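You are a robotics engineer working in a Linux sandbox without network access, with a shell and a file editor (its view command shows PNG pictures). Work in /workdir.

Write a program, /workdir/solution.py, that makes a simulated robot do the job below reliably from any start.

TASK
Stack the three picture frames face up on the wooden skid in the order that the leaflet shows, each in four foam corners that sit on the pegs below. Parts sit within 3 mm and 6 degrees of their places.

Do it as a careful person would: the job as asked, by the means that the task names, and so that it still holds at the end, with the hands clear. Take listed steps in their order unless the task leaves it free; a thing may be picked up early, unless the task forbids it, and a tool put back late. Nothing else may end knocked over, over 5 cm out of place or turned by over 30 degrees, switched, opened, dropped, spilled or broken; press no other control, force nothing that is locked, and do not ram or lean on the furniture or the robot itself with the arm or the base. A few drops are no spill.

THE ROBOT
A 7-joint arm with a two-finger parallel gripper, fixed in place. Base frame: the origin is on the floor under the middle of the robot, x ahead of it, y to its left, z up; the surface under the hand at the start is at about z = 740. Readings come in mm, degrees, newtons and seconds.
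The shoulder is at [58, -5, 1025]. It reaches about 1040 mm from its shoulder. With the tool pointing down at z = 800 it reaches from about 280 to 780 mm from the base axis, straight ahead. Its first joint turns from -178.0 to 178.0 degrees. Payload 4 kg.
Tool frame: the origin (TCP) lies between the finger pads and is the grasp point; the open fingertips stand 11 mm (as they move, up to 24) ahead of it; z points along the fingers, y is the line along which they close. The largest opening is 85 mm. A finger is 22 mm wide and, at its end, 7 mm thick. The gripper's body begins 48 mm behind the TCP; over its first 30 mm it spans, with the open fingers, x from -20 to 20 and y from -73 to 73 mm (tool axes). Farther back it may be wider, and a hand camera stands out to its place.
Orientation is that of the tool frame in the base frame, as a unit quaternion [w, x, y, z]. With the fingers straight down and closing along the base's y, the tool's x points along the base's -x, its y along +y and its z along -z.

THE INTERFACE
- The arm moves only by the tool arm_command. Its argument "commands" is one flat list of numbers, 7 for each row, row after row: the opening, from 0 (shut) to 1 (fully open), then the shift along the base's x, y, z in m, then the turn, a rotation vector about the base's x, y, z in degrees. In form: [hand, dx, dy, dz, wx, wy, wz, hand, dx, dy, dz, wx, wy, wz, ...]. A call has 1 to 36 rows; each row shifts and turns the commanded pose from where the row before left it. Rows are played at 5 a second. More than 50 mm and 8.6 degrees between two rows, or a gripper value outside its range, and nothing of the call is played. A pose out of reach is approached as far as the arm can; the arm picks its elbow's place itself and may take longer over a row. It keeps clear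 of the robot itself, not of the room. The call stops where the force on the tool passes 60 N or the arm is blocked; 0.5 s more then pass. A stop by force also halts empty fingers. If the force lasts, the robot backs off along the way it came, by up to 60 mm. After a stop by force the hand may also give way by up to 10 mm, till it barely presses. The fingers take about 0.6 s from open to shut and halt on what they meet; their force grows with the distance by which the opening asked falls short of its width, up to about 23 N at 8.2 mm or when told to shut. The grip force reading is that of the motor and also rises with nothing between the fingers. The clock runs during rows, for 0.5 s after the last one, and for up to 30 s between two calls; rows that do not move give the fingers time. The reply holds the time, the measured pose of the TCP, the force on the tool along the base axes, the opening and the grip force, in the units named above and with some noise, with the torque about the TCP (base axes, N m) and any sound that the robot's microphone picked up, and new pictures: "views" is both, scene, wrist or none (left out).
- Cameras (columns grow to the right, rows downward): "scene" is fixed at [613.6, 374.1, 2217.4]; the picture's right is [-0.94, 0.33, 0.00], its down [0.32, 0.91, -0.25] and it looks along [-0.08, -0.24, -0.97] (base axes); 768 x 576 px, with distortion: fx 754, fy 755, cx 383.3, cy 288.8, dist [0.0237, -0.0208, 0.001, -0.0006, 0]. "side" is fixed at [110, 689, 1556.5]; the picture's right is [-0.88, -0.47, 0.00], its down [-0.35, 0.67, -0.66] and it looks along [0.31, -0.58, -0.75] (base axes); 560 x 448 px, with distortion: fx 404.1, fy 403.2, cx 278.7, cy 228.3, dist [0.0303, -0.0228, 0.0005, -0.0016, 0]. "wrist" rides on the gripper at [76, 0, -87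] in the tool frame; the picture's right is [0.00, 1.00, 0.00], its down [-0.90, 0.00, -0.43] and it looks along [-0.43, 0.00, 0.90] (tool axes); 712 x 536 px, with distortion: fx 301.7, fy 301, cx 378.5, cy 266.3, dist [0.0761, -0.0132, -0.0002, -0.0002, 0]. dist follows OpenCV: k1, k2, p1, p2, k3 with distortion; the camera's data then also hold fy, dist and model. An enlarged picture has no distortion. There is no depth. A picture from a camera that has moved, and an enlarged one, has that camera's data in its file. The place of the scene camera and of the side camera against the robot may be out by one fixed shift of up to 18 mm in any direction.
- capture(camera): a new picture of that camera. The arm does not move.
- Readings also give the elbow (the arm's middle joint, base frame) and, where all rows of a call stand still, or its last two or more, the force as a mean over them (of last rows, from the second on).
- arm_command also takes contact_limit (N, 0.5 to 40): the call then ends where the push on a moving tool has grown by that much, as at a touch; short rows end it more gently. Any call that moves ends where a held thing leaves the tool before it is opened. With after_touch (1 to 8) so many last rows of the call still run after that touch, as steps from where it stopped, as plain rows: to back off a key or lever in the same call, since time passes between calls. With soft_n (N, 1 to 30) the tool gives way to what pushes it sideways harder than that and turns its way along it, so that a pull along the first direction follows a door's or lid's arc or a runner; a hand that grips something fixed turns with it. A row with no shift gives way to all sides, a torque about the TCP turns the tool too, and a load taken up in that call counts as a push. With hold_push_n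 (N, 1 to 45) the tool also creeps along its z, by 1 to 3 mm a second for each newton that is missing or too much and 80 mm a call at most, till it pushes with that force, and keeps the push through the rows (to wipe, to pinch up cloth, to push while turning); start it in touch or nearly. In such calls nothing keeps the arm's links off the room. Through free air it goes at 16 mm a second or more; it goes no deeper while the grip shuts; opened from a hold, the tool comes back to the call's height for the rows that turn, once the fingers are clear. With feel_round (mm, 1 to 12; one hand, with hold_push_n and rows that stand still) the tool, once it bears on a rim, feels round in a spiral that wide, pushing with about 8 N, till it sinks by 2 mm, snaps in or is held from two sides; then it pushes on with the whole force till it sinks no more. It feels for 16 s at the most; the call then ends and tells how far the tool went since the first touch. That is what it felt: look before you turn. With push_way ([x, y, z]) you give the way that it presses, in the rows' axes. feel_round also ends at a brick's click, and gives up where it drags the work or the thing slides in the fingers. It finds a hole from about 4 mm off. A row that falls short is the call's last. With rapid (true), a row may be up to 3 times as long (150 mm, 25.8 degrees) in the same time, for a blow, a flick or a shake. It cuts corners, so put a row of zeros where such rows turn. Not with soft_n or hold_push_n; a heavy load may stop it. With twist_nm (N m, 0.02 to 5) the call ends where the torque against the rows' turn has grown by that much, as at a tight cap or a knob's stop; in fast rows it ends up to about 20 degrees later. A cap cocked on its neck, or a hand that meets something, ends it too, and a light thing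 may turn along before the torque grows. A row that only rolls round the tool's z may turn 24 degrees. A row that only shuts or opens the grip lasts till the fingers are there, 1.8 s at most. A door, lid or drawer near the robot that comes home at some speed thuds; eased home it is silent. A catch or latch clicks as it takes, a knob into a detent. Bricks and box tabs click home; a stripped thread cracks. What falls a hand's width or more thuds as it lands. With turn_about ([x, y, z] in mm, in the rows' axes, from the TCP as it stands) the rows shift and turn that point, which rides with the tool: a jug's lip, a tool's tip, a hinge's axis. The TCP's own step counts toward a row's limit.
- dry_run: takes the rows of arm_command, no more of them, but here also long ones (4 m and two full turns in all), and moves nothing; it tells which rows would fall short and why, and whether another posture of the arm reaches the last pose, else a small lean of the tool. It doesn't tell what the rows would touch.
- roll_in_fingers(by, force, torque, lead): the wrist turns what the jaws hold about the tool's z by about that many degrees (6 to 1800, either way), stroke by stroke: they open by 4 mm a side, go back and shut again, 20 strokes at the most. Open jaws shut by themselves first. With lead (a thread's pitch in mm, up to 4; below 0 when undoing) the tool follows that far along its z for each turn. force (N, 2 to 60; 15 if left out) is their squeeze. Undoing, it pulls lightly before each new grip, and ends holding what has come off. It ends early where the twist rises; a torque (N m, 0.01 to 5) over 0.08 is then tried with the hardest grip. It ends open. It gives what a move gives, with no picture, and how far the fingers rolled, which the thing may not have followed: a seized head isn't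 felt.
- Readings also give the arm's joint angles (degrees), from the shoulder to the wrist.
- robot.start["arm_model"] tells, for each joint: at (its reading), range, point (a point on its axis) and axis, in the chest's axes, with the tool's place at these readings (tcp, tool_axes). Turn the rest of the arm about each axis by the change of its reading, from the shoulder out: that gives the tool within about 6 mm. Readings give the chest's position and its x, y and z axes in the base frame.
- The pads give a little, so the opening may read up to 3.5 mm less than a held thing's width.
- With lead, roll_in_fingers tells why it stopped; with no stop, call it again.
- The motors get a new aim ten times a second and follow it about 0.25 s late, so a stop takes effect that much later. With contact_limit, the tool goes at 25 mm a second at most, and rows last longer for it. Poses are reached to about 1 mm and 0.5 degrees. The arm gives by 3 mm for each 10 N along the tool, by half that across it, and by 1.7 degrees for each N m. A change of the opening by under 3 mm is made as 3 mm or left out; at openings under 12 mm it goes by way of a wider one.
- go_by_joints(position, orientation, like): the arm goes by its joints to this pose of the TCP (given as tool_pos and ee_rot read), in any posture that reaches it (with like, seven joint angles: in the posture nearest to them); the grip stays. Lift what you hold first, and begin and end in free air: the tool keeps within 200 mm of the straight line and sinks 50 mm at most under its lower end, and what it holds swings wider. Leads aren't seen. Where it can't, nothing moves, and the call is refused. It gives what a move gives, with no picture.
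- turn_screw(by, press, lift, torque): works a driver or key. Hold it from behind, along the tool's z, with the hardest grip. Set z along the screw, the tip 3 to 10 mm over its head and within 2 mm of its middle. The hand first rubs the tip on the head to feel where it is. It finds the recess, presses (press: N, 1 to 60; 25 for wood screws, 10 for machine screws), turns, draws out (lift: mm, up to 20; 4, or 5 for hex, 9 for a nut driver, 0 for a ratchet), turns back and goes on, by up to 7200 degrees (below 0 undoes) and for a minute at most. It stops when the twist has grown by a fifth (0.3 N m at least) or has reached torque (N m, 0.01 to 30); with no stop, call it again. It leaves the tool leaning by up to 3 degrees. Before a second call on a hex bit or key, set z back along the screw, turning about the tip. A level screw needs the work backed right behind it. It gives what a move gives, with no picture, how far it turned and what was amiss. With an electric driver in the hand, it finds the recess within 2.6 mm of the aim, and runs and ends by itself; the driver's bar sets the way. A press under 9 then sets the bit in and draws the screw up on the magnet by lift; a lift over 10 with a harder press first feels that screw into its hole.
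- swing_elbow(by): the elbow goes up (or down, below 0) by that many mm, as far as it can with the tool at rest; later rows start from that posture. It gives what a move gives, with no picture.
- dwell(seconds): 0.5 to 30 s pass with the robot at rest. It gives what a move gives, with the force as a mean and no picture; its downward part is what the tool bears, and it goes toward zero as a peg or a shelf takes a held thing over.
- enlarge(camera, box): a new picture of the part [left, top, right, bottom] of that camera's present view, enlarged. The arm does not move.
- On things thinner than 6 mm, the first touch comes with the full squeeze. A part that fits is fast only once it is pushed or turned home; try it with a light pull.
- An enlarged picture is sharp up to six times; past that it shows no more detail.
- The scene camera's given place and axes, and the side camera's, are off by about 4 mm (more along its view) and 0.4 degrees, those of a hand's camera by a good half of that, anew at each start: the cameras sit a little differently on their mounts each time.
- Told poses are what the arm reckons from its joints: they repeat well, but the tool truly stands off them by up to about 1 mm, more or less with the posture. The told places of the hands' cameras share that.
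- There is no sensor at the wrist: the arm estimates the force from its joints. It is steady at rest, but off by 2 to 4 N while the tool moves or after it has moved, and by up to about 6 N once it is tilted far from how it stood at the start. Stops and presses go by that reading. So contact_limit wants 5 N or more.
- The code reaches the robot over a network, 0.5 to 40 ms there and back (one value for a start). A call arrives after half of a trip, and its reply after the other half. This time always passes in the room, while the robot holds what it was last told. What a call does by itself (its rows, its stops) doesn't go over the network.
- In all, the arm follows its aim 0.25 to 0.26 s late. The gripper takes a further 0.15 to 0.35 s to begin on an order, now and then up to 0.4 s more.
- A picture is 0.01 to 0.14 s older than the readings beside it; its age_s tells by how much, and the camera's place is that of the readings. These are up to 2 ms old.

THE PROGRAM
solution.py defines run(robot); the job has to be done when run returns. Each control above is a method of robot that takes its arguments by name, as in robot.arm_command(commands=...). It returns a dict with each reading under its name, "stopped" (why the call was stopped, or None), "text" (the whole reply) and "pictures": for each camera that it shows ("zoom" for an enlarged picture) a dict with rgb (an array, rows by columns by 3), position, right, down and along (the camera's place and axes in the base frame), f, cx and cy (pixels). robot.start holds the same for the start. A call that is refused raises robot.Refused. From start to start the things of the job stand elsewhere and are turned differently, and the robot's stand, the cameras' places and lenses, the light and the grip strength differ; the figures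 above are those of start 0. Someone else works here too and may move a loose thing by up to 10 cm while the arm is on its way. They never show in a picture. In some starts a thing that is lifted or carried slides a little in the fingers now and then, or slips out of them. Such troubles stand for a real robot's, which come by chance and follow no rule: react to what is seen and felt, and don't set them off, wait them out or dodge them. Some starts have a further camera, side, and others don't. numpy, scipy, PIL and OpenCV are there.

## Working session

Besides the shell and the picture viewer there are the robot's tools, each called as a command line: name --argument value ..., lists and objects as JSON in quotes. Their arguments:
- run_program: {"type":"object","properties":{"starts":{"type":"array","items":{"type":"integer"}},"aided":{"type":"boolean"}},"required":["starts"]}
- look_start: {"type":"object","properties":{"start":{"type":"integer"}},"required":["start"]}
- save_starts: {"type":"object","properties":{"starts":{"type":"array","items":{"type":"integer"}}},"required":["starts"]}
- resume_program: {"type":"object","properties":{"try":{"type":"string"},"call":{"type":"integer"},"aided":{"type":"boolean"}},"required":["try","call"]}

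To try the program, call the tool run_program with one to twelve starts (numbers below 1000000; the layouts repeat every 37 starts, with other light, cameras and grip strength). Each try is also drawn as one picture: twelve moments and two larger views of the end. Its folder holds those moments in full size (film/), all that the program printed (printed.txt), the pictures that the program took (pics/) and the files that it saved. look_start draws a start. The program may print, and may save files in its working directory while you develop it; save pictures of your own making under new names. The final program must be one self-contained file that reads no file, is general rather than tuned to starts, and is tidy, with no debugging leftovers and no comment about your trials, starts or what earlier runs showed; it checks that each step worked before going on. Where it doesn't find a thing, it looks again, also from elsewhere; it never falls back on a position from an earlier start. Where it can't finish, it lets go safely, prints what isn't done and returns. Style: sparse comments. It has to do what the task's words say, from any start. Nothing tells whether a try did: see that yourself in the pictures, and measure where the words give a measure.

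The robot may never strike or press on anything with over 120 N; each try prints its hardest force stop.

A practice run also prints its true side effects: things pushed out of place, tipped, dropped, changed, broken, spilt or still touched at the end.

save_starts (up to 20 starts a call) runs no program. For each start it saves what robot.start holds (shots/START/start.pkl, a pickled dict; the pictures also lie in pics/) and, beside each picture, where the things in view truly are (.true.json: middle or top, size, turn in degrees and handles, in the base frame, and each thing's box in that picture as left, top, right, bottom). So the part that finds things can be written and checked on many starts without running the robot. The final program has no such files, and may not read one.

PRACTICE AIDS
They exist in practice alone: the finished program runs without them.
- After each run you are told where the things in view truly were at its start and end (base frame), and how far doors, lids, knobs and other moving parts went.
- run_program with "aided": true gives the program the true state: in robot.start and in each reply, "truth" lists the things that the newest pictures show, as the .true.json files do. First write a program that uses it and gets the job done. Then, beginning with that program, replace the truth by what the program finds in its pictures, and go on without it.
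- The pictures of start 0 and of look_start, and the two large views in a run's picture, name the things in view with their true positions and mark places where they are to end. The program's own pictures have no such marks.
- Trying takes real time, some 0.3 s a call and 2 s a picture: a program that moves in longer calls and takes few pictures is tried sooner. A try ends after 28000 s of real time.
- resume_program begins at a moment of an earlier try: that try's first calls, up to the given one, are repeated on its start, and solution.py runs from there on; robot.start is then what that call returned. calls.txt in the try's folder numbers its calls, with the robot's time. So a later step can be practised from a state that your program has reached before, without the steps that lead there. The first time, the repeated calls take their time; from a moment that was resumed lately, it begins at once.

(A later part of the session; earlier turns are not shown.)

```bash
cd /workdir; cat src/a_*.py src/b_*.py
```

```text
"""Stacks three picture frames in foam corners on a skid, in the order of the leaflet.

Lengths are in mm, angles in degrees, poses are 4x4 matrices in the base frame.
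"""
import collections
import contextlib
import functools
import itertools

import cv2
import numpy as np
from scipy.linalg import block_diag
from scipy.spatial import ConvexHull
from scipy.spatial.transform import Rotation

UP = np.array([0.0, 0.0, 1.0])


# ---------------------------------------------------------------- geometry

def rot(axis, angle):
    c, s = np.cos(np.radians(angle)), np.sin(np.radians(angle))
    i, j = {"x": (1, 2), "y": (2, 0), "z": (0, 1)}[axis]
    R = np.eye(3)
    R[i, i], R[i, j], R[j, i], R[j, j] = c, -s, s, c
    return R


def from_rotvec(vector):
    return Rotation.from_rotvec(vector, degrees=True).as_matrix()


def to_rotvec(R):
    return Rotation.from_matrix(R).as_rotvec(degrees=True)


def pose(R=None, p=(0, 0, 0)):
    T = np.eye(4)
    if R is not None:
        T[:3, :3] = R
    T[:3, 3] = p
    return T


def inverse(T):
    return np.linalg.inv(T)


def apply(T, points):
    return np.asarray(points, float) @ T[:3, :3].T + T[:3, 3]


def shifted(T, by):
    return pose(T[:3, :3], T[:3, 3] + by)


def nudged(T, step):
    """T shifted by step[:3] and turned about its origin by step[3:], in base axes."""
    return pose(from_rotvec(step[3:]) @ T[:3, :3], T[:3, 3] + step[:3])


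def difference(A, B):
    """The step that nudges A into B."""
    return np.r_[B[:3, 3] - A[:3, 3], to_rotvec(B[:3, :3] @ A[:3, :3].T)]


def norm(v):
    return np.linalg.norm(v, axis=-1)


def unit(v):
    return v / np.maximum(norm(v), 1e-9)[..., None]


def tilt_of(T):
    return np.degrees(np.arccos(np.clip(T[2, 2], -1, 1)))


def lean_of(T):
    """How far a tool leans from pointing straight down."""
    return 180 - tilt_of(T)


def heading(v):
    return np.degrees(np.arctan2(v[1], v[0]))


def wrapped(angle):
    return (angle + 180) % 360 - 180


def box(xs, ys, zs):
    return np.array(list(itertools.product(xs, ys, zs)), float)


def ring(x, y, z):
    return [(-x, -y, z), (x, -y, z), (x, y, z), (-x, y, z), (-x, -y, z)]


class Shape:
    """Convex solids, sample points along their edges, and the extra berth that the hand gives them."""

    def __init__(self, spacing=3.0, berth=0.0):
        self.spacing, self.berth = spacing, berth
        self.solids, self.balls = [], []
        self.vertices = np.zeros((0, 3))
        self.points = np.zeros((0, 3))
        self.tangents = np.zeros((0, 3))
        self.weights = np.zeros(0)

    def add_solid(self, vertices):
        self.solids.append(np.unique(ConvexHull(vertices).equations.round(6), axis=0))
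        self.balls.append((vertices.mean(axis=0), norm(vertices - vertices.mean(axis=0)).max()))
        self.vertices = np.vstack([self.vertices, vertices])

    def add_samples(self, points, tangents, weight):
        self.points = np.vstack([self.points, points])
        self.tangents = np.vstack([self.tangents, np.broadcast_to(tangents, points.shape)])
        self.weights = np.r_[self.weights, np.broadcast_to(weight, len(points))]

    def add_edges(self, chain, weight=1.0):
        chain = np.array(chain, float)
        for a, b in zip(chain, chain[1:]):
            count = max(1, int(norm(b - a) / self.spacing))
            along = (np.arange(count)[:, None] + 0.75) / (count + 0.5)
            self.add_samples(a + along * (b - a), unit(b - a), weight)

    def add_circle(self, centre, radius, weight):
        angles = np.arange(12) * np.pi / 6
        spokes = np.c_[np.cos(angles), np.sin(angles), 0 * angles]
        self.add_samples(spokes * radius + centre, np.cross(UP, spokes), weight)
        return spokes * radius + centre

    def add_peg(self, x, y, z):
        foot = self.add_circle((x, y, z), PEG_RADIUS, 0.3)
        tip = self.add_circle((x, y, z + PEG_HEIGHT), PEG_TIP_RADIUS, 0.6)
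        self.add_solid(np.vstack([foot, foot + UP * PEG_SHANK, tip]))

    def add_shape(self, other, T, with_edges):
        back = inverse(T)
        self.solids += [planes @ back for planes in other.solids]
        self.balls += [(apply(T, centre), radius) for centre, radius in other.balls]
        self.vertices = np.vstack([self.vertices, apply(T, other.vertices)])
        if with_edges:
            self.add_samples(apply(T, other.points), other.tangents @ T[:3, :3].T, other.weights)

    def middle(self):
        return (self.vertices.min(axis=0) + self.vertices.max(axis=0)) / 2

    def radius(self):
        return norm(self.vertices - self.middle).max()

    def hides(self, points, eye):
        """Which points are hidden from the eye; both are in the shape's own frame."""
        hidden = np.zeros(len(points), bool)
        rays = unit(points - eye)
        for planes, (centre, radius) in zip(self.solids, self.balls):
            near = ~hidden & ((rays @ (centre - eye)) ** 2 > norm(centre - eye) ** 2 - radius ** 2)
            if near.any():
                start = points[near] @ planes[:, :3].T + planes[:, 3] + 0.05
                slope = (eye - points[near]) @ planes[:, :3].T + 1e-9
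                enters = np.where(slope < 0, -start / slope, 0).max(axis=1).clip(min=0)
                leaves = np.where(slope > 0, -start / slope, 1).min(axis=1).clip(max=1)
                hidden[near] = enters < leaves
        return hidden

    def distance(self, points):
        """A lower bound of each point's distance from the shape, negative inside."""
        return np.min([(points @ s[:, :3].T + s[:, 3]).max(axis=1) for s in self.solids], axis=0)


# ---------------------------------------------------------------- the parts

TABLE, BOARD = 740.0, 6.0
PEG_RADIUS, PEG_TIP_RADIUS, PEG_SHANK, PEG_HEIGHT = 3.9, 2.6, 3.0, 7.1
CORNER_WIDTH, CORNER_HEIGHT, CORNER_FLOOR = 48.0, 31.0, 14.0
CORNER_PEGS = [(-16.5, 11.0), (11.0, -16.5)]
BAR_WIDTH = 22.0
SKID_HEIGHT = 27.0
LEAFLET_LEAN = 60.0
LEAFLET_STEPS = [(134, 244), (0, 156), (-136, 69)]
COLOURS = ("black", "red", "gold")
PARTS = [*COLOURS, *["corner"] * 12]


def title(name):
    return f"{name} frame" if name in COLOURS else name


def corner_shape():
    """Origin under the middle; the walls stand along -x and -y."""
    shape = Shape(2.5)
    h, top, floor = CORNER_WIDTH / 2, CORNER_HEIGHT, CORNER_FLOOR
    wall, rim, bevel = -9.2, -11.3, 25.7
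    shape.add_solid(box((-h, h), (-h, h), (0, floor)))
    section = [(-h, 0), (wall, 0), (wall, bevel), (rim, top), (-h, top)]
    for order, peg in zip(([0, 1, 2], [1, 0, 2]), CORNER_PEGS):
        shape.add_solid(np.array([(x, y, z) for x, z in section for y in (-h, h)])[:, order])
        for weight, chain in (
                (1.0, [(-h, -h, top), (-h, h, top), (rim, h, top), (wall, h, bevel), (wall, h, floor), (h, h, floor)]),
                (1.0, [(-h, h, 0), (-h, h, top)]),
                (0.8, [(-h, -h, 0), (-h, h, 0), (h, h, 0)]),
                (0.3, [(rim, rim, top), (rim, h, top)]),
                (0.2, [(wall, wall, floor), (wall, h, floor)])):
            shape.add_edges(np.array(chain)[:, order], weight)
        shape.add_peg(*peg, top)
        shape.add_circle((*peg, 0), 4.4, 0.8)
    shape.add_edges([(-h, -h, 0), (-h, -h, top)])
    shape.add_edges([(h, h, 0), (h, h, floor)])
    return shape


def frame_shape():
    """Origin under the middle, face up, the long bars along x."""
    shape = Shape(5.0)
    for section in ([(0, 0), (0, 15), (1, 16), (7, 16), (9, 14), (9, 0)],
                    [(8, 0), (8, 14), (BAR_WIDTH, 10.5), (BAR_WIDTH, 0)]):
        for k in range(4):
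            shape.add_solid(np.array([ring(80 - d, 60 - d, z)[k + j] for d, z in section for j in (0, 1)]))
    for inset, z, weight in ((0, 0, 0.6), (0, 15, 1.0), (1, 16, 0.3), (7, 16, 0.6), (9, 14, 0.6),
                             (17, 12, 0.4), (BAR_WIDTH, 11, 1.0), (BAR_WIDTH, 0, 0.3)):
        shape.add_edges(ring(80 - inset, 60 - inset, z), weight)
    return shape


def corner_slots(level):
    """The four corner poses of a level, in the skid's frame."""
    return [pose(rot("z", 90 * k), point) for k, point in enumerate(ring(71.8, 51.8, level * CORNER_HEIGHT)[:4])]


def frame_slot(level):
    return pose(p=(0, 0, level * CORNER_HEIGHT + CORNER_FLOOR))


def skid_shape():
    """Origin in the middle of the deck."""
    shape = Shape(4.0)
    shape.add_solid(box((-105, 105), (-85, 85), (-SKID_HEIGHT, 0)))
    shape.add_edges(ring(105, 85, 0))
    for slot, peg in itertools.product(corner_slots(0), CORNER_PEGS):
        shape.add_peg(*apply(slot, (*peg, 0)))
    return shape


def on_sheet(right, up):
    """Leaflet frame: origin in the middle of its foot, x away from the reader, y to the reader's left."""
    right, up = np.broadcast_arrays(right, up)
    return np.stack([up, -right, 0 * up], axis=-1) @ rot("y", -LEAFLET_LEAN).T


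def leaflet_shape():
    shape = Shape(10.0, berth=9.0)
    sheet = on_sheet([-212, 212, 212, -212, -212], [0, 0, 303, 303, 0])
    shape.add_solid(np.vstack([sheet, box([300], (-212, 212), [0])]))
    shape.add_edges(sheet)
    return shape


def column_shape():
    """The robot's own base."""
    shape = Shape()
    shape.add_solid(np.array([rot("z", angle) @ (65, 0, z) for angle in range(0, 360, 45) for z in (-300, 70)]))
    return shape


CORNER, FRAME, SKID, LEAFLET, COLUMN = corner_shape(), frame_shape(), skid_shape(), leaflet_shape(), column_shape()

# Points inside the parts, at which their colours are read.
CORES = {CORNER: np.vstack([box(*[(-18, -9, 0, 9, 18)] * 2, [7]), box([-18], (-18, -6, 6, 18), (16, 25)),
                            box((-6, 6, 18), [-18], (16, 25))]),
         FRAME: np.vstack([np.linspace(a, b, 20) for inset in (5, 9, 13, 17)
                           for a, b in itertools.pairwise(ring(80 - inset, 60 - inset, 15 - inset / 4))])}

# The sides on which a part can lie, each with the number of turns that bring it upright.
RESTS = {CORNER: [((0, 0, -1), 0), ((-1, 0, 0), 1), ((0, -1, 0), 1), ((1, 0, 0), 1), ((0, 1, 0), 1),
                  ((-0.16, -0.16, 0.97), 2), ((0.37, 0.37, 0.85), 2)],
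         FRAME: [((0, 0, -1), 0)]}


def finger_reach(opening):
    """How far the fingertips stand ahead of the TCP."""
    return float(np.interp(opening, [0, 14, 30, 48, 62, 85], [24.2, 24.2, 23.2, 21.3, 18.0, 10.6]))


@functools.lru_cache(maxsize=None)
def hand_shape(opening):
    """The hand in the tool frame; its samples are points to test for clearance."""
    shape = Shape()
    gap, tip = opening / 2, finger_reach(opening)
    knuckle = 58 + 0.18 * opening
    sections = [(11, gap, gap + 7.5, tip), (11, gap, gap + 13, tip - 19), (14, gap, gap + 22, tip - 38),
                (20, gap * 0.7, knuckle, -52), (20, 0, knuckle, -85)]
    solids = [box((-20, 20), (-40, 40), (-85, -48)), box((-38, 38), (-43, 43), (-140, -78)),
              box((-65, -35), (-25, 25), (-135, -68)), box((30, 85), (-47, 47), (-180, -135))]
    for side, pair in itertools.product((-1, 1), zip(sections, sections[1:])):
        solids.append(np.vstack([box((-x, x), (side * near, side * far), [z]) for x, near, far, z in pair]))
    for solid in solids:
        shape.add_solid(solid)
    camera = box((60, 105), (-18, 18), (-125, -80))
    for solid in [*solids, camera]:
        shape.add_samples(filled_box(solid), UP, 1.0)
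    for z in np.linspace(-350, -135, 8):
        shape.add_circle((0, 0, z), 52, 1.0)
    return shape


def filled_box(vertices):
    """A lattice over a solid that is given by its eight vertices in binary order."""
    count = 5 if np.ptp(vertices, axis=0).max() > 60 else 4
    shares = np.linspace(0, 1, count)
    blend = np.c_[1 - shares, shares]
    lattice = np.einsum("ai,bj,ck,ijkd->abcd", blend, blend, blend, vertices.reshape(2, 2, 2, 3))
    outer = np.ones((count,) * 3, bool)
    outer[1:-1, 1:-1, 1:-1] = False
    return lattice[outer]
```

```bash
cd /workdir; cat src/c_*.py src/d_*.py
```

```text
# ---------------------------------------------------------------- pictures

NARROWING = np.array([0.6, 0.5, 0.4, 0.3, 0.25, 0.2])


def told_camera(picture):
    axes = np.array([picture["right"], picture["down"], picture["along"]], float).T
    return pose(Rotation.from_matrix(axes).as_matrix(), picture["position"])


class View:
    """A picture with its camera; blockers are (shape, pose) pairs that stand in the way."""

    def __init__(self, picture, camera, blockers=()):
        self.rgb = np.ascontiguousarray(picture["rgb"], np.uint8)
        self.height, self.width = self.rgb.shape[:2]
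        self.focal = np.array([picture["f"], picture.get("fy") or picture["f"]], float)
        self.centre = np.array([picture["cx"], picture["cy"]], float)
        self.dist = np.array(picture["dist"], float) if "dist" in picture else np.zeros(5)
        self.camera = camera
        self.blockers = list(blockers)
        r, g, b = cv2.split(np.log(self.rgb.astype(np.float32) + 20))
        self.tones = cv2.merge([(r + g + b) / 3, r - g, 0.7 * (b - g)])

    @property
    def eye(self):
        return self.camera[:3, 3]

    def project(self, points):
        local = (points - self.eye) @ self.camera[:3, :3]
        depth = np.maximum(local[..., 2], 1e-3)
        x, y = (local[..., 0] / depth).clip(-9, 9), (local[..., 1] / depth).clip(-9, 9)
        if self.dist.any():
            k1, k2, p1, p2, k3 = self.dist
            r2 = np.minimum(x * x + y * y, 3.0)
            gain = 1 + r2 * (k1 + r2 * (k2 + r2 * k3))
            x, y = (x * gain + 2 * p1 * x * y + p2 * (r2 + 2 * x * x),
                    y * gain + p1 * (r2 + 2 * y * y) + 2 * p2 * x * y)
        return np.stack([x, y], axis=-1) * self.focal + self.centre

    def contains(self, pixels, border=3):
        u, v = pixels[..., 0], pixels[..., 1]
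        return (u > border) & (v > border) & (u < self.width - 1 - border) & (v < self.height - 1 - border)

    def sees(self, points, others=()):
        seen = self.contains(self.project(points))
        for shape, T in [*self.blockers, *others]:
            back = inverse(T)
            seen[seen] = ~shape.hides(apply(back, points[seen]), apply(back, self.eye))
        return seen

    def pixel_size(self, point):
        return max((point - self.eye) @ self.camera[:3, 2], 30.0) / self.focal[0]

    def sample(self, image, points):
        pixels = self.project(points).astype(np.float32)
        values = cv2.remap(image, pixels.reshape(len(pixels), -1, 2), None, cv2.INTER_LINEAR,
                           borderMode=cv2.BORDER_REPLICATE)
        return values.reshape(points.shape[:-1] + image.shape[2:])


class EdgeMatch:
    """The picture edges that lie within reach of a posed shape's visible edge samples."""

    def __init__(self, view, shape, T, reach, others=()):
        points = apply(T, shape.points)
        tangents = shape.tangents @ T[:3, :3].T
        across = np.cross(unit(points - view.eye), tangents)
        keep = view.sees(points, [(shape, T), *others]) & (norm(across) > 0.3)
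        self.view, self.local, self.weights = view, shape.points[keep], shape.weights[keep]
        self.share = self.weights.sum() / shape.weights.sum()
        self.pixel = view.pixel_size(points[keep].mean(axis=0) if keep.any() else T[:3, 3])
        self.planes, self.strength = np.zeros((0, 1, 3)), np.zeros((0, 1))
        if keep.any():
            self.scan(points[keep], tangents[keep], unit(across[keep]), reach)

    def scan(self, points, tangents, across, reach):
        step = max(0.6 * self.pixel, reach / 25)
        half = max(int(reach / step) + 4, 16)
        offsets = np.arange(-half, half + 1) * step
        smear = np.linspace(-1, 1, 5) * max(0.5, 1.5 * self.pixel)
        grid = (points[:, None, None] + offsets[:, None, None] * across[:, None, None]
                + smear[:, None] * tangents[:, None, None])
        profile = self.view.sample(self.view.tones, grid).mean(axis=2)
        slope = norm(profile[:, 4:] + 2 * profile[:, 3:-1] - 2 * profile[:, 1:-3] - profile[:, :-4]) / 3
        before, here, after = slope[:, :-2], slope[:, 1:-1], slope[:, 2:]
        grain = 2 * np.percentile(slope, 30, axis=1, keepdims=True) + 0.004
        peaks = (here >= before) & (here > after) & (np.abs(offsets[3:-3]) <= reach + step)
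        height = np.where(peaks, here - grain, 0).clip(min=0)
        fraction = (before - after) / np.minimum(2 * (before - 2 * here + after), -1e-9)
        best = np.argsort(-height, axis=1)[:, :4]
        found = np.take_along_axis(offsets[3:-3] + step * fraction.clip(-1, 1), best, axis=1)
        height = np.take_along_axis(height, best, axis=1)
        self.strength = height / (height + 0.04)
        rays = points[:, None] + found[..., None] * across[:, None] - self.view.eye
        self.planes = unit(np.cross(rays, tangents[:, None])) @ self.view.camera[:3, :3]

    def pair(self, T, spread):
        """For each sample: its place, its edge's sight plane, the miss and the trust in it."""
        points = apply(T, self.local)
        planes = self.planes @ self.view.camera[:3, :3].T
        misses = np.einsum("nkj,nj->nk", planes, points - self.view.eye)
        trust = self.strength * np.exp(-0.5 * (misses / max(spread, 0.6 * self.pixel)) ** 2)
        pick = np.arange(len(points)), trust.argmax(axis=1)
        return points, planes[pick], misses[pick], trust[pick]

    def support(self, T):
        trust = self.pair(T, 0.5)[3]
        return float(trust @ self.weights / (self.weights.sum() + 3))


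def pose_slopes(points, planes, T):
    return np.c_[planes, np.radians(np.cross(points - T[:3, 3], planes))]


def squashed(T, along, share):
    return T @ pose(np.eye(3) - share * np.outer(along, along))


Fit = collections.namedtuple("Fit", "T support share")


def refine(view, shape, T, reaches, slack, others=(), axes=np.eye(3), soft=np.zeros(3)):
    """Pulls a pose onto the picture's edges.

    slack is how far it may be off along and about the axes; the shape may be squashed along soft.
    """
    prior, squash = T, 0.0
    to_axes = block_diag(axes.T, axes.T, 1)
    stiffness = to_axes.T @ np.diag(1 / np.square([*slack, 0.04])) @ to_axes
    for reach in reaches:
        match = EdgeMatch(view, shape, squashed(T, soft, squash), reach, others)
        for spread in NARROWING * reach:
            points, planes, misses, trust = match.pair(squashed(T, soft, squash), spread)
            J = np.c_[pose_slopes(points, planes, T), -(planes @ T[:3, :3] @ soft) * (match.local @ soft)]
            weighted = J.T * trust * match.weights / (2 * max(spread, 0.6 * match.pixel)) ** 2
            step = np.linalg.solve(weighted @ J + stiffness,
                                   stiffness @ [*difference(T, prior), -squash] - weighted @ misses)
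            T, squash = nudged(T, step[:6]), squash + step[6]
    return Fit(T, match.support(squashed(T, soft, squash)), match.share)


# ---------------------------------------------------------------- finding things

def level_grid(centre, cells, cell):
    steps = np.arange(-cells, cells + 1) * cell
    x, y = np.meshgrid(steps + centre[0], steps + centre[1], indexing="ij")
    return np.stack([x, y, 0 * x], axis=-1)


class EdgePlan:
    """A picture's edges, laid onto level planes round a centre, by height and direction."""

    BINS = 12

    def __init__(self, view, centre, cells, cell):
        self.view, self.cell = view, cell
        self.grid = level_grid(centre, cells, cell)
        self.tones = cv2.GaussianBlur(view.tones, (0, 0), max(0.5, 0.35 * cell / view.pixel_size(centre)))
        self.fields, self.responses = {}, {}

    def field(self, height):
        if height not in self.fields:
            plan = self.view.sample(self.tones, self.grid + UP * height)
            slope = cv2.Sobel(plan, -1, 0, 1, scale=0.25) + 1j * cv2.Sobel(plan, -1, 1, 0, scale=0.25)
            doubled = (slope * slope).sum(axis=2)
            self.fields[height] = doubled / (np.abs(doubled) + 0.05 ** 2)
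        return self.fields[height]

    def response(self, height, direction):
        if (height, direction) not in self.responses:
            aligned = -(self.field(height) * np.exp(-2j * np.pi * direction / self.BINS)).real
            self.responses[height, direction] = (aligned * np.abs(aligned)).astype(np.float32)
        return self.responses[height, direction]


def search(view, shape, guesses, span, cell, count):
    """The best poses among the guesses, each shifted over the table by up to span."""
    centre = apply(guesses[0], shape.middle)
    inner, margin = int(span / cell), int(1.2 * shape.radius / cell) + 2
    plan = EdgePlan(view, centre, inner + margin, cell)
    size = 2 * inner + 1
    some = np.arange(0, len(shape.points), 1 if len(guesses) < 100 else len(shape.points) // 170)
    found = []
    for T in guesses:
        keep = some[~shape.hides(shape.points[some], apply(inverse(T), view.eye))]
        points, tangents = apply(T, shape.points[keep]), shape.tangents[keep] @ T[:3, :3].T
        rays = (points - view.eye) / (points - view.eye)[:, 2:]
        heights = np.round(points[:, 2] / cell / 1.5) * cell * 1.5
        points += rays * (heights - points[:, 2])[:, None]
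        tangents -= rays * tangents[:, 2:]
        directions = np.round(np.arctan2(tangents[:, 1], tangents[:, 0]) / np.pi * plan.BINS) % plan.BINS
        places = (np.round((points - centre)[:, :2] / cell).astype(int) + margin).clip(0, 2 * margin)
        score = np.zeros((size, size), np.float32)
        for (i, j), height, direction, weight in zip(places, heights, directions, shape.weights[keep]):
            score += plan.response(height, direction)[i:i + size, j:j + size] * float(weight)
        score /= shape.weights[keep].sum()
        peaks = np.argwhere(score >= cv2.dilate(score, np.ones((9, 9))))
        for i, j in peaks[np.argsort(-score[tuple(peaks.T)])[:count]]:
            found.append((score[i, j], shifted(T, [(i - inner) * cell, (j - inner) * cell, 0])))
    best = []
    for score, T in sorted(found, key=lambda item: -item[0]):
        steps = [difference(T, other) for _, other in best]
        if all(norm(step[:3]) > 4 * cell or norm(step[3:]) > 20 for step in steps):
            best.append((score, T))
        if len(best) == count:
            break
    return best


def turned(T, angles, about=(0, 0, 0)):
    """T turned about the vertical through one of its points, once for each angle."""
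    pivot = apply(T, about)
    return [pose(rot("z", angle), pivot) @ shifted(T, -pivot) for angle in angles]


def chroma(rgb):
    logs = np.log(np.asarray(rgb, np.float32) + 8)
    return logs[..., 0] - logs[..., 1], logs[..., 2] - logs[..., 1]


def pale_spots(view, centre, span, height):
    """Places of pale patches as wide as a corner, the clearest first."""
    cell = 4.0
    grid = level_grid(centre, int(span / cell), cell) + UP * height
    pale = view.sample(np.log(view.rgb.min(axis=2).astype(np.float32) + 20), grid)
    contrast = cv2.GaussianBlur(pale, (0, 0), 13 / cell) - cv2.GaussianBlur(pale, (0, 0), 26 / cell)
    peaks = (contrast >= cv2.dilate(contrast, np.ones((9, 9)))) & (contrast > 0.06)
    spots = grid[peaks][np.argsort(-contrast[peaks])]
    return spots[view.sees(spots)]


def merit(fit):
    return fit.share * (fit.support - 0.4)


def fits_near(view, shape, guesses, span, cell, others, count=3):
    """Poses near the guesses that suit the picture, the best first."""
    reaches, slack = (2.5 * cell, 1.5 * cell, 1.5), (15, 15, 15, 12, 12, 12)
    fits = [refine(view, shape, T, reaches, slack, others) for _, T in search(view, shape, guesses, span, cell, count)]
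    best = max(fits, key=merit).T
    for axis, angle in itertools.product("xy", (-9, 9)):
        tipped = best @ pose(rot(axis, angle), shape.middle) @ pose(p=-shape.middle)
        fits.append(refine(view, shape, tipped, reaches, slack, others))
    return sorted(fits, key=merit, reverse=True)


def resting(shape, down, place):
    """The shape's pose with its middle over a place and its side that faces down on that level."""
    R = Rotation.align_vectors([-UP], [unit(np.array(down, float))])[0].as_matrix()
    return pose(R, [*(place - R @ shape.middle)[:2], place[2] - (shape.vertices @ R[2]).min()])


def directions(count, widest):
    """Evenly spread directions up to an angle from straight down."""
    k = np.arange(count) + 0.5
    z, angle = (1 - np.cos(np.radians(widest))) * k / count - 1, k * np.pi * (3 - np.sqrt(5))
    return np.c_[np.sqrt(1 - z * z) * np.cos(angle), np.sqrt(1 - z * z) * np.sin(angle), z]


def tumbled_fits(view, shape, places, span, others):
    """Like fits_near, for a part that lies on any of its sides or leans on something."""
    cell, step, slants = (2.0, 12, directions(110, 180)) if shape is CORNER else (3.0, 4, directions(30, 60))
    downs = [down for down, _ in RESTS[shape]] + list(slants)
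    guesses = [T for place, down in itertools.product(places, downs)
               for T in turned(resting(shape, down, place), range(0, 360, step), shape.middle)]
    return fits_near(view, shape, guesses, span, cell, others, 12)


def foam_share(view, points):
    pixels = view.sample(view.rgb, points)
    red, blue = chroma(pixels)
    return np.mean((np.abs(red) < 0.14) & (np.abs(blue) < 0.2) & (pixels.min(axis=1) > 70))


def colour_name(red, blue):
    return "red" if red > 0.35 else "gold" if blue < -0.18 else "black"


def name_by_colour(view, shape, T, others):
    points = apply(T, CORES[shape])
    points = points[view.sees(points, others)]
    if len(points) < len(CORES[shape]) / 5:
        return None
    if shape is CORNER:
        return "corner" if foam_share(view, points) > 0.7 else None
    red, blue = chroma(view.sample(view.rgb, points))
    return colour_name(np.median(red), np.percentile(blue, 25))


def step_patch(T, right, up):
    """Points on the leaflet that cover the frame which a step adds."""
    return apply(T, on_sheet(*np.mgrid[right - 36:right + 36:0.7, up - 12:up + 12:0.7])).reshape(-1, 3)


def ink_colour(view, points):
    if view.sees(points).mean() < 0.95:
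        return None
    pixels = view.sample(view.rgb, points).astype(float)
    pixels = pixels[np.argsort(pixels.min(axis=1))]
    ink, paper = pixels[:len(pixels) // 10].mean(axis=0), pixels[-len(pixels) // 4:].mean(axis=0)
    return colour_name(*chroma(220 * ink / paper)) if ink.min() < 0.75 * paper.min() else None


def fit_mount(views, tools, mount, skid):
    """The camera's pose on the hand, and the skid's, from views of the skid from several sides."""
    told, level = mount, pose(rot("z", heading(skid[:, 0])), [*skid[:2, 3], TABLE + SKID_HEIGHT])
    stiffness = np.diag(1 / np.square([30, 30, 0.3, 0.05, 0.05, 10, 3, 3, 3, 0.3, 0.3, 0.3]))
    cameras = [inverse(tool @ mount) @ view.camera for tool, view in zip(tools, views)]
    for reach in (10, 6, 3, 1.5):
        matches = [EdgeMatch(view, SKID, skid, reach) for view in views]
        for spread in NARROWING * reach:
            normal, pull = stiffness.copy(), stiffness @ np.r_[difference(skid, level), difference(mount, told)]
            for match, tool in zip(matches, tools):
                points, planes, misses, trust = match.pair(skid, spread)
                J = np.c_[pose_slopes(points, planes, skid),
                          -pose_slopes(points, planes, tool @ mount) @ np.kron(np.eye(2), tool[:3, :3])]
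                weighted = J.T * trust * match.weights / (2 * max(spread, 0.8)) ** 2
                normal, pull = normal + weighted @ J, pull - weighted @ misses
            step = np.linalg.solve(normal, pull)
            skid, mount = nudged(skid, step[:6]), nudged(mount, step[6:])
            for view, tool, camera in zip(views, tools, cameras):
                view.camera = tool @ mount @ camera
    return mount, skid, min(match.support(skid) for match in matches)
```

```bash
cd /workdir; cat src/e_*.py src/f_*.py
```

```text
# ---------------------------------------------------------------- reach and clearance

SHOULDER = np.array([60.0, 0.0, 1025.0])
UPPER_ARM, FOREARM, HAND_LENGTH = 420.8, 314.5, 309.5
JOINT_LOW = np.array([-150, -120, -1, 14, -125, 10, -160])
JOINT_HIGH = np.array([150, 120, 1, 143, 125, 110, 160])
WIDE_OPEN = 85.0


def joints_for(T):
    """Joint angles with the elbow straight up, or None where the pose is out of easy reach."""
    wrist = T[:3, 3] - HAND_LENGTH * T[:3, 2] - SHOULDER
    cosine = (wrist @ wrist - UPPER_ARM ** 2 - FOREARM ** 2) / (2 * UPPER_ARM * FOREARM)
    if abs(cosine) > 1:
        return None
    elbow = np.degrees(np.arccos(cosine))
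    bend = heading([UPPER_ARM + FOREARM * cosine, FOREARM * np.sqrt(1 - cosine ** 2)])
    base, shoulder = heading(wrist), heading([wrist[2], norm(wrist[:2])]) - bend
    M = (rot("z", base) @ rot("y", shoulder + elbow)).T @ T[:3, :3] @ rot("z", 180)
    joints = np.array([base, shoulder, 0, elbow, -heading(M[:, 2]), tilt_of(M), -heading([-M[2, 0], M[2, 1]])])
    return joints if np.all((joints > JOINT_LOW) & (joints < JOINT_HIGH)) else None


def strain(T):
    """A cost that grows as a pose nears the joints' limits."""
    joints = joints_for(T)
    if joints is None:
        return np.inf
    room = np.minimum(joints - JOINT_LOW, JOINT_HIGH - joints)[3:]
    return float(np.square((1 - room / [12, 40, 15, 50]).clip(min=0)).sum())


def forearm_points(T):
    base, shoulder = joints_for(T)[:2]
    elbow = SHOULDER + rot("z", base) @ rot("y", shoulder) @ UP * UPPER_ARM
    return np.linspace(elbow, T[:3, 3] - HAND_LENGTH * T[:3, 2], 10)


def clearance(points, obstacles, horizon=70.0):
    """The least distance of the points from the obstacles, up to the horizon."""
    least = horizon
    for shape, T in obstacles:
        near = points[norm(points - apply(T, shape.middle)) < shape.radius + horizon]
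        near = near[near[:, 2] < apply(T, shape.vertices)[:, 2].max() + horizon]
        if len(near):
            least = min(least, shape.distance(apply(inverse(T), near)).min() - shape.berth)
    return least


def to_polar(T):
    """Azimuth, radius, height, roll and lean of a tool pose, about the arm's first axis."""
    offset = T[:3, 3] - SHOULDER
    R = rot("z", -heading(offset)) @ T[:3, :3]
    lean = unit(np.cross(-UP, R[:, 2])) * lean_of(T)
    return np.r_[heading(offset), norm(offset[:2]), T[2, 3], heading(from_rotvec(-lean) @ R[:, 0]), lean[:2]]


def from_polar(polar):
    azimuth, radius, height, roll, *lean = polar
    R = from_rotvec([*lean, 0]) @ rot("z", roll) @ rot("x", 180)
    return pose(rot("z", azimuth), SHOULDER * [1, 1, 0]) @ pose(R, [radius, 0, height])


def polar_path(stops):
    path = []
    for a, b in zip(stops, stops[1:]):
        sweep = np.radians(b[0] - a[0]) * max(a[1], b[1])
        turn = abs(b[0] - a[0] + b[3] - a[3]) + norm(b[4:] - a[4:])
        count = int(np.ceil(max(norm([sweep, *(b - a)[1:3]]) / 30, turn / 7, abs(b[3] - a[3]) / 8)))
        path += [from_polar(polar) for polar in np.linspace(a, b, count + 1)[1:]]
    return path


def raised(polar, level):
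    """The pose lifted to a level, and drawn in as far as that takes."""
    high = polar.copy()
    high[2] = max(polar[2], level)
    while high[2] > polar[2] and high[1] > 550 and strain(from_polar(high)) > 2:
        high[1] -= 15
    return high


def routes(start, goal):
    """Paths that rise, swing round the arm's base and come down; the low ones first."""
    a, b = to_polar(start), to_polar(goal)
    for level in np.arange(min(a[2], b[2]), 1200, 30.0):
        high_a, high_b = raised(a, level), raised(b, level)
        yield polar_path([a, high_a, high_b, b])
        for radius in (480, 380):
            near_a, near_b = high_a.copy(), high_b.copy()
            near_a[1], near_b[1] = min(a[1], radius + 4 * norm(a[4:])), min(b[1], radius + 4 * norm(b[4:]))
            yield polar_path([a, high_a, near_a, near_b, high_b, b])
        middle = (high_a + high_b) / 2
        middle[1], middle[4:] = 500, 0
        yield polar_path([a, high_a, middle, high_b, b])


def backed(T, by):
    return T @ pose(p=(0, 0, -by))


def way_out(tool):
    """Poses from a grasp to free air: back along the fingers, then up."""
    return [tool, backed(tool, 30), shifted(backed(tool, 30), 40 * UP)]


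Grasp = collections.namedtuple("Grasp", "tool width opening grip soft cost")


def grasps_at(point, closing, width, gaps, cost, soft=False):
    """Tool poses in a part's frame that close on a point, from every side. Foam gets a light grip."""
    closing = np.array(closing, float)
    for side, angle, gap in itertools.product((1, -1), range(-180, 180, 5), gaps):
        y, z = side * closing, from_rotvec(closing * angle) @ -UP
        tool = backed(pose(np.c_[np.cross(y, z), y, z], point), finger_reach(width) - 11)
        yield Grasp(tool, width, width + gap, width - (3 if soft else 8), closing * soft, cost + (gaps[0] - gap) / 6)


def corner_grasps():
    grasps = []
    for order in ([0, 1, 2], [1, 0, 2]):
        for point, closing, width, cost in (((-14, 0, 18), (0, 1, 0), CORNER_WIDTH, 0),
                                            ((-6, 0, 18), (0, 1, 0), CORNER_WIDTH, 1),
                                            ((0, 0, 9), (0, 1, 0), CORNER_WIDTH, 3),
                                            ((-16.6, 9, 28), (1, 0, 0), 15.0, 6),
                                            ((-16.6, 12, 32), (1, 0, 0), 15.0, 9)):
            grasps += grasps_at(np.array(point)[order], np.array(closing)[order], width, (16, 8), cost, soft=True)
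    return grasps


def frame_grasps():
    grasps = []
    for side, height in itertools.product((1, -1), (14.5, 18.5)):
        for along in (0, -22, 22, -42, 42):
            grasps += grasps_at((along, side * 49, height), (0, 1, 0), BAR_WIDTH, (20, 10),
                                abs(along) / 10 + (height - 14.5) / 2)
        grasps += grasps_at((side * 69, 0, height), (1, 0, 0), BAR_WIDTH, (20, 10), 3 + (height - 14.5) / 2)
    return grasps


GRASPS = {CORNER: corner_grasps(), FRAME: frame_grasps()}


# ---------------------------------------------------------------- the robot

class Trouble(Exception):
    """A step did not work."""


class NoWay(Trouble):
    """The hand cannot get to a pose."""


class Arm:
    """The robot's controls, in poses and views."""

    def __init__(self, robot):
        self.robot = robot
        self.note(robot.start)
        self.asked = WIDE_OPEN
        self.lens = robot.start["pictures"].get("wrist") or robot.capture(camera="wrist")["pictures"]["wrist"]
        self.told_mount = inverse(self.tool) @ told_camera(self.lens)
        self.mount = self.told_mount

    def note(self, reply):
        self.tool = pose(Rotation.from_quat(np.roll(reply["ee_rot"], -1)).as_matrix(), reply["tool_pos"])
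        self.opening, self.grip_force = reply["opening"], reply["grip_force"]
        self.joints = np.array(reply["joint angles"])
        return reply["stopped"]

    def play(self, steps, **options):
        rows = [[self.asked / WIDE_OPEN, *step[:3] / 1000, *step[3:]] for step in steps]
        for first in range(0, len(rows), 36):
            commands = [float(value) for row in rows[first:first + 36] for value in row]
            stopped = self.note(self.robot.arm_command(commands=commands, **options))
            if stopped:
                return stopped
        return None

    def follow(self, path, pace=35.0, **options):
        """Moves through the poses; returns why it was stopped, if it was."""
        steps = []
        for a, b in zip([self.tool, *path], path):
            step = difference(a, b)
            count = int(max(norm(step[:3]) / pace, norm(step[3:]) / 8)) + 1
            steps += [step / count] * count
        return self.play(steps + [np.zeros(6)], **options)

    def settle(self, goal, within=0.55):
        """Works off what a move has left over."""
        for _ in range(2):
            step = difference(self.tool, goal)
            if norm(step[:2]) < within and abs(step[2]) < 1.5 and norm(step[3:]) < 0.6:
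                return
            self.follow([goal])

    def set_opening(self, opening):
        if opening != self.asked:
            self.asked = opening
            self.play([np.zeros(6)] * 4)

    def is_gripping(self):
        return self.opening > self.asked + 1.3 or self.grip_force > 2.5

    def go_by_joints(self, goal):
        joints = joints_for(goal)
        if joints is None:
            return False
        orientation = np.roll(Rotation.from_matrix(goal[:3, :3]).as_quat(), 1)
        try:
            return not self.note(self.robot.go_by_joints(position=goal[:3, 3].tolist(),
                                                         orientation=orientation.tolist(), like=joints.tolist()))
        except self.robot.Refused:
            return False

    def is_at(self, goal):
        step = difference(self.tool, goal)
        return norm(step[:3]) < 5 and norm(step[3:]) < 3

    def view_of(self, picture):
        camera = self.tool @ self.mount @ inverse(self.tool @ self.told_mount) @ told_camera(picture)
        return View(picture, camera, [(hand_shape(round(self.opening)), self.tool)])

    def look(self):
        return self.view_of(self.robot.capture(camera="wrist")["pictures"]["wrist"])

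    def zoom(self, points):
        """An enlarged view round the points."""
        wide = View(self.lens, self.tool @ self.mount)
        pixels, size = wide.project(points), np.array([wide.width, wide.height])
        low, high = pixels.min(axis=0).clip(0, size), pixels.max(axis=0).clip(0, size)
        half = size / 2 * np.clip(((high - low + 24) / size).max(), 0.2, 1)
        middle = ((low + high) / 2).clip(half, size - half)
        bounds = [int(value) for value in (*(middle - half), *(middle + half))]
        return self.view_of(self.robot.enlarge(camera="wrist", box=bounds)["pictures"]["zoom"])

    def viewpoint(self, target, eye, side):
        """The tool pose that shows the target clear of the fingers, with the camera on the given side."""
        sight = unit(target - eye)
        across = unit(np.cross(sight, rot("z", side)[:, 0]))
        R = np.c_[np.cross(across, sight), across, sight] @ rot("y", 10)
        return pose(R, eye - R @ self.mount[:3, 3])
```

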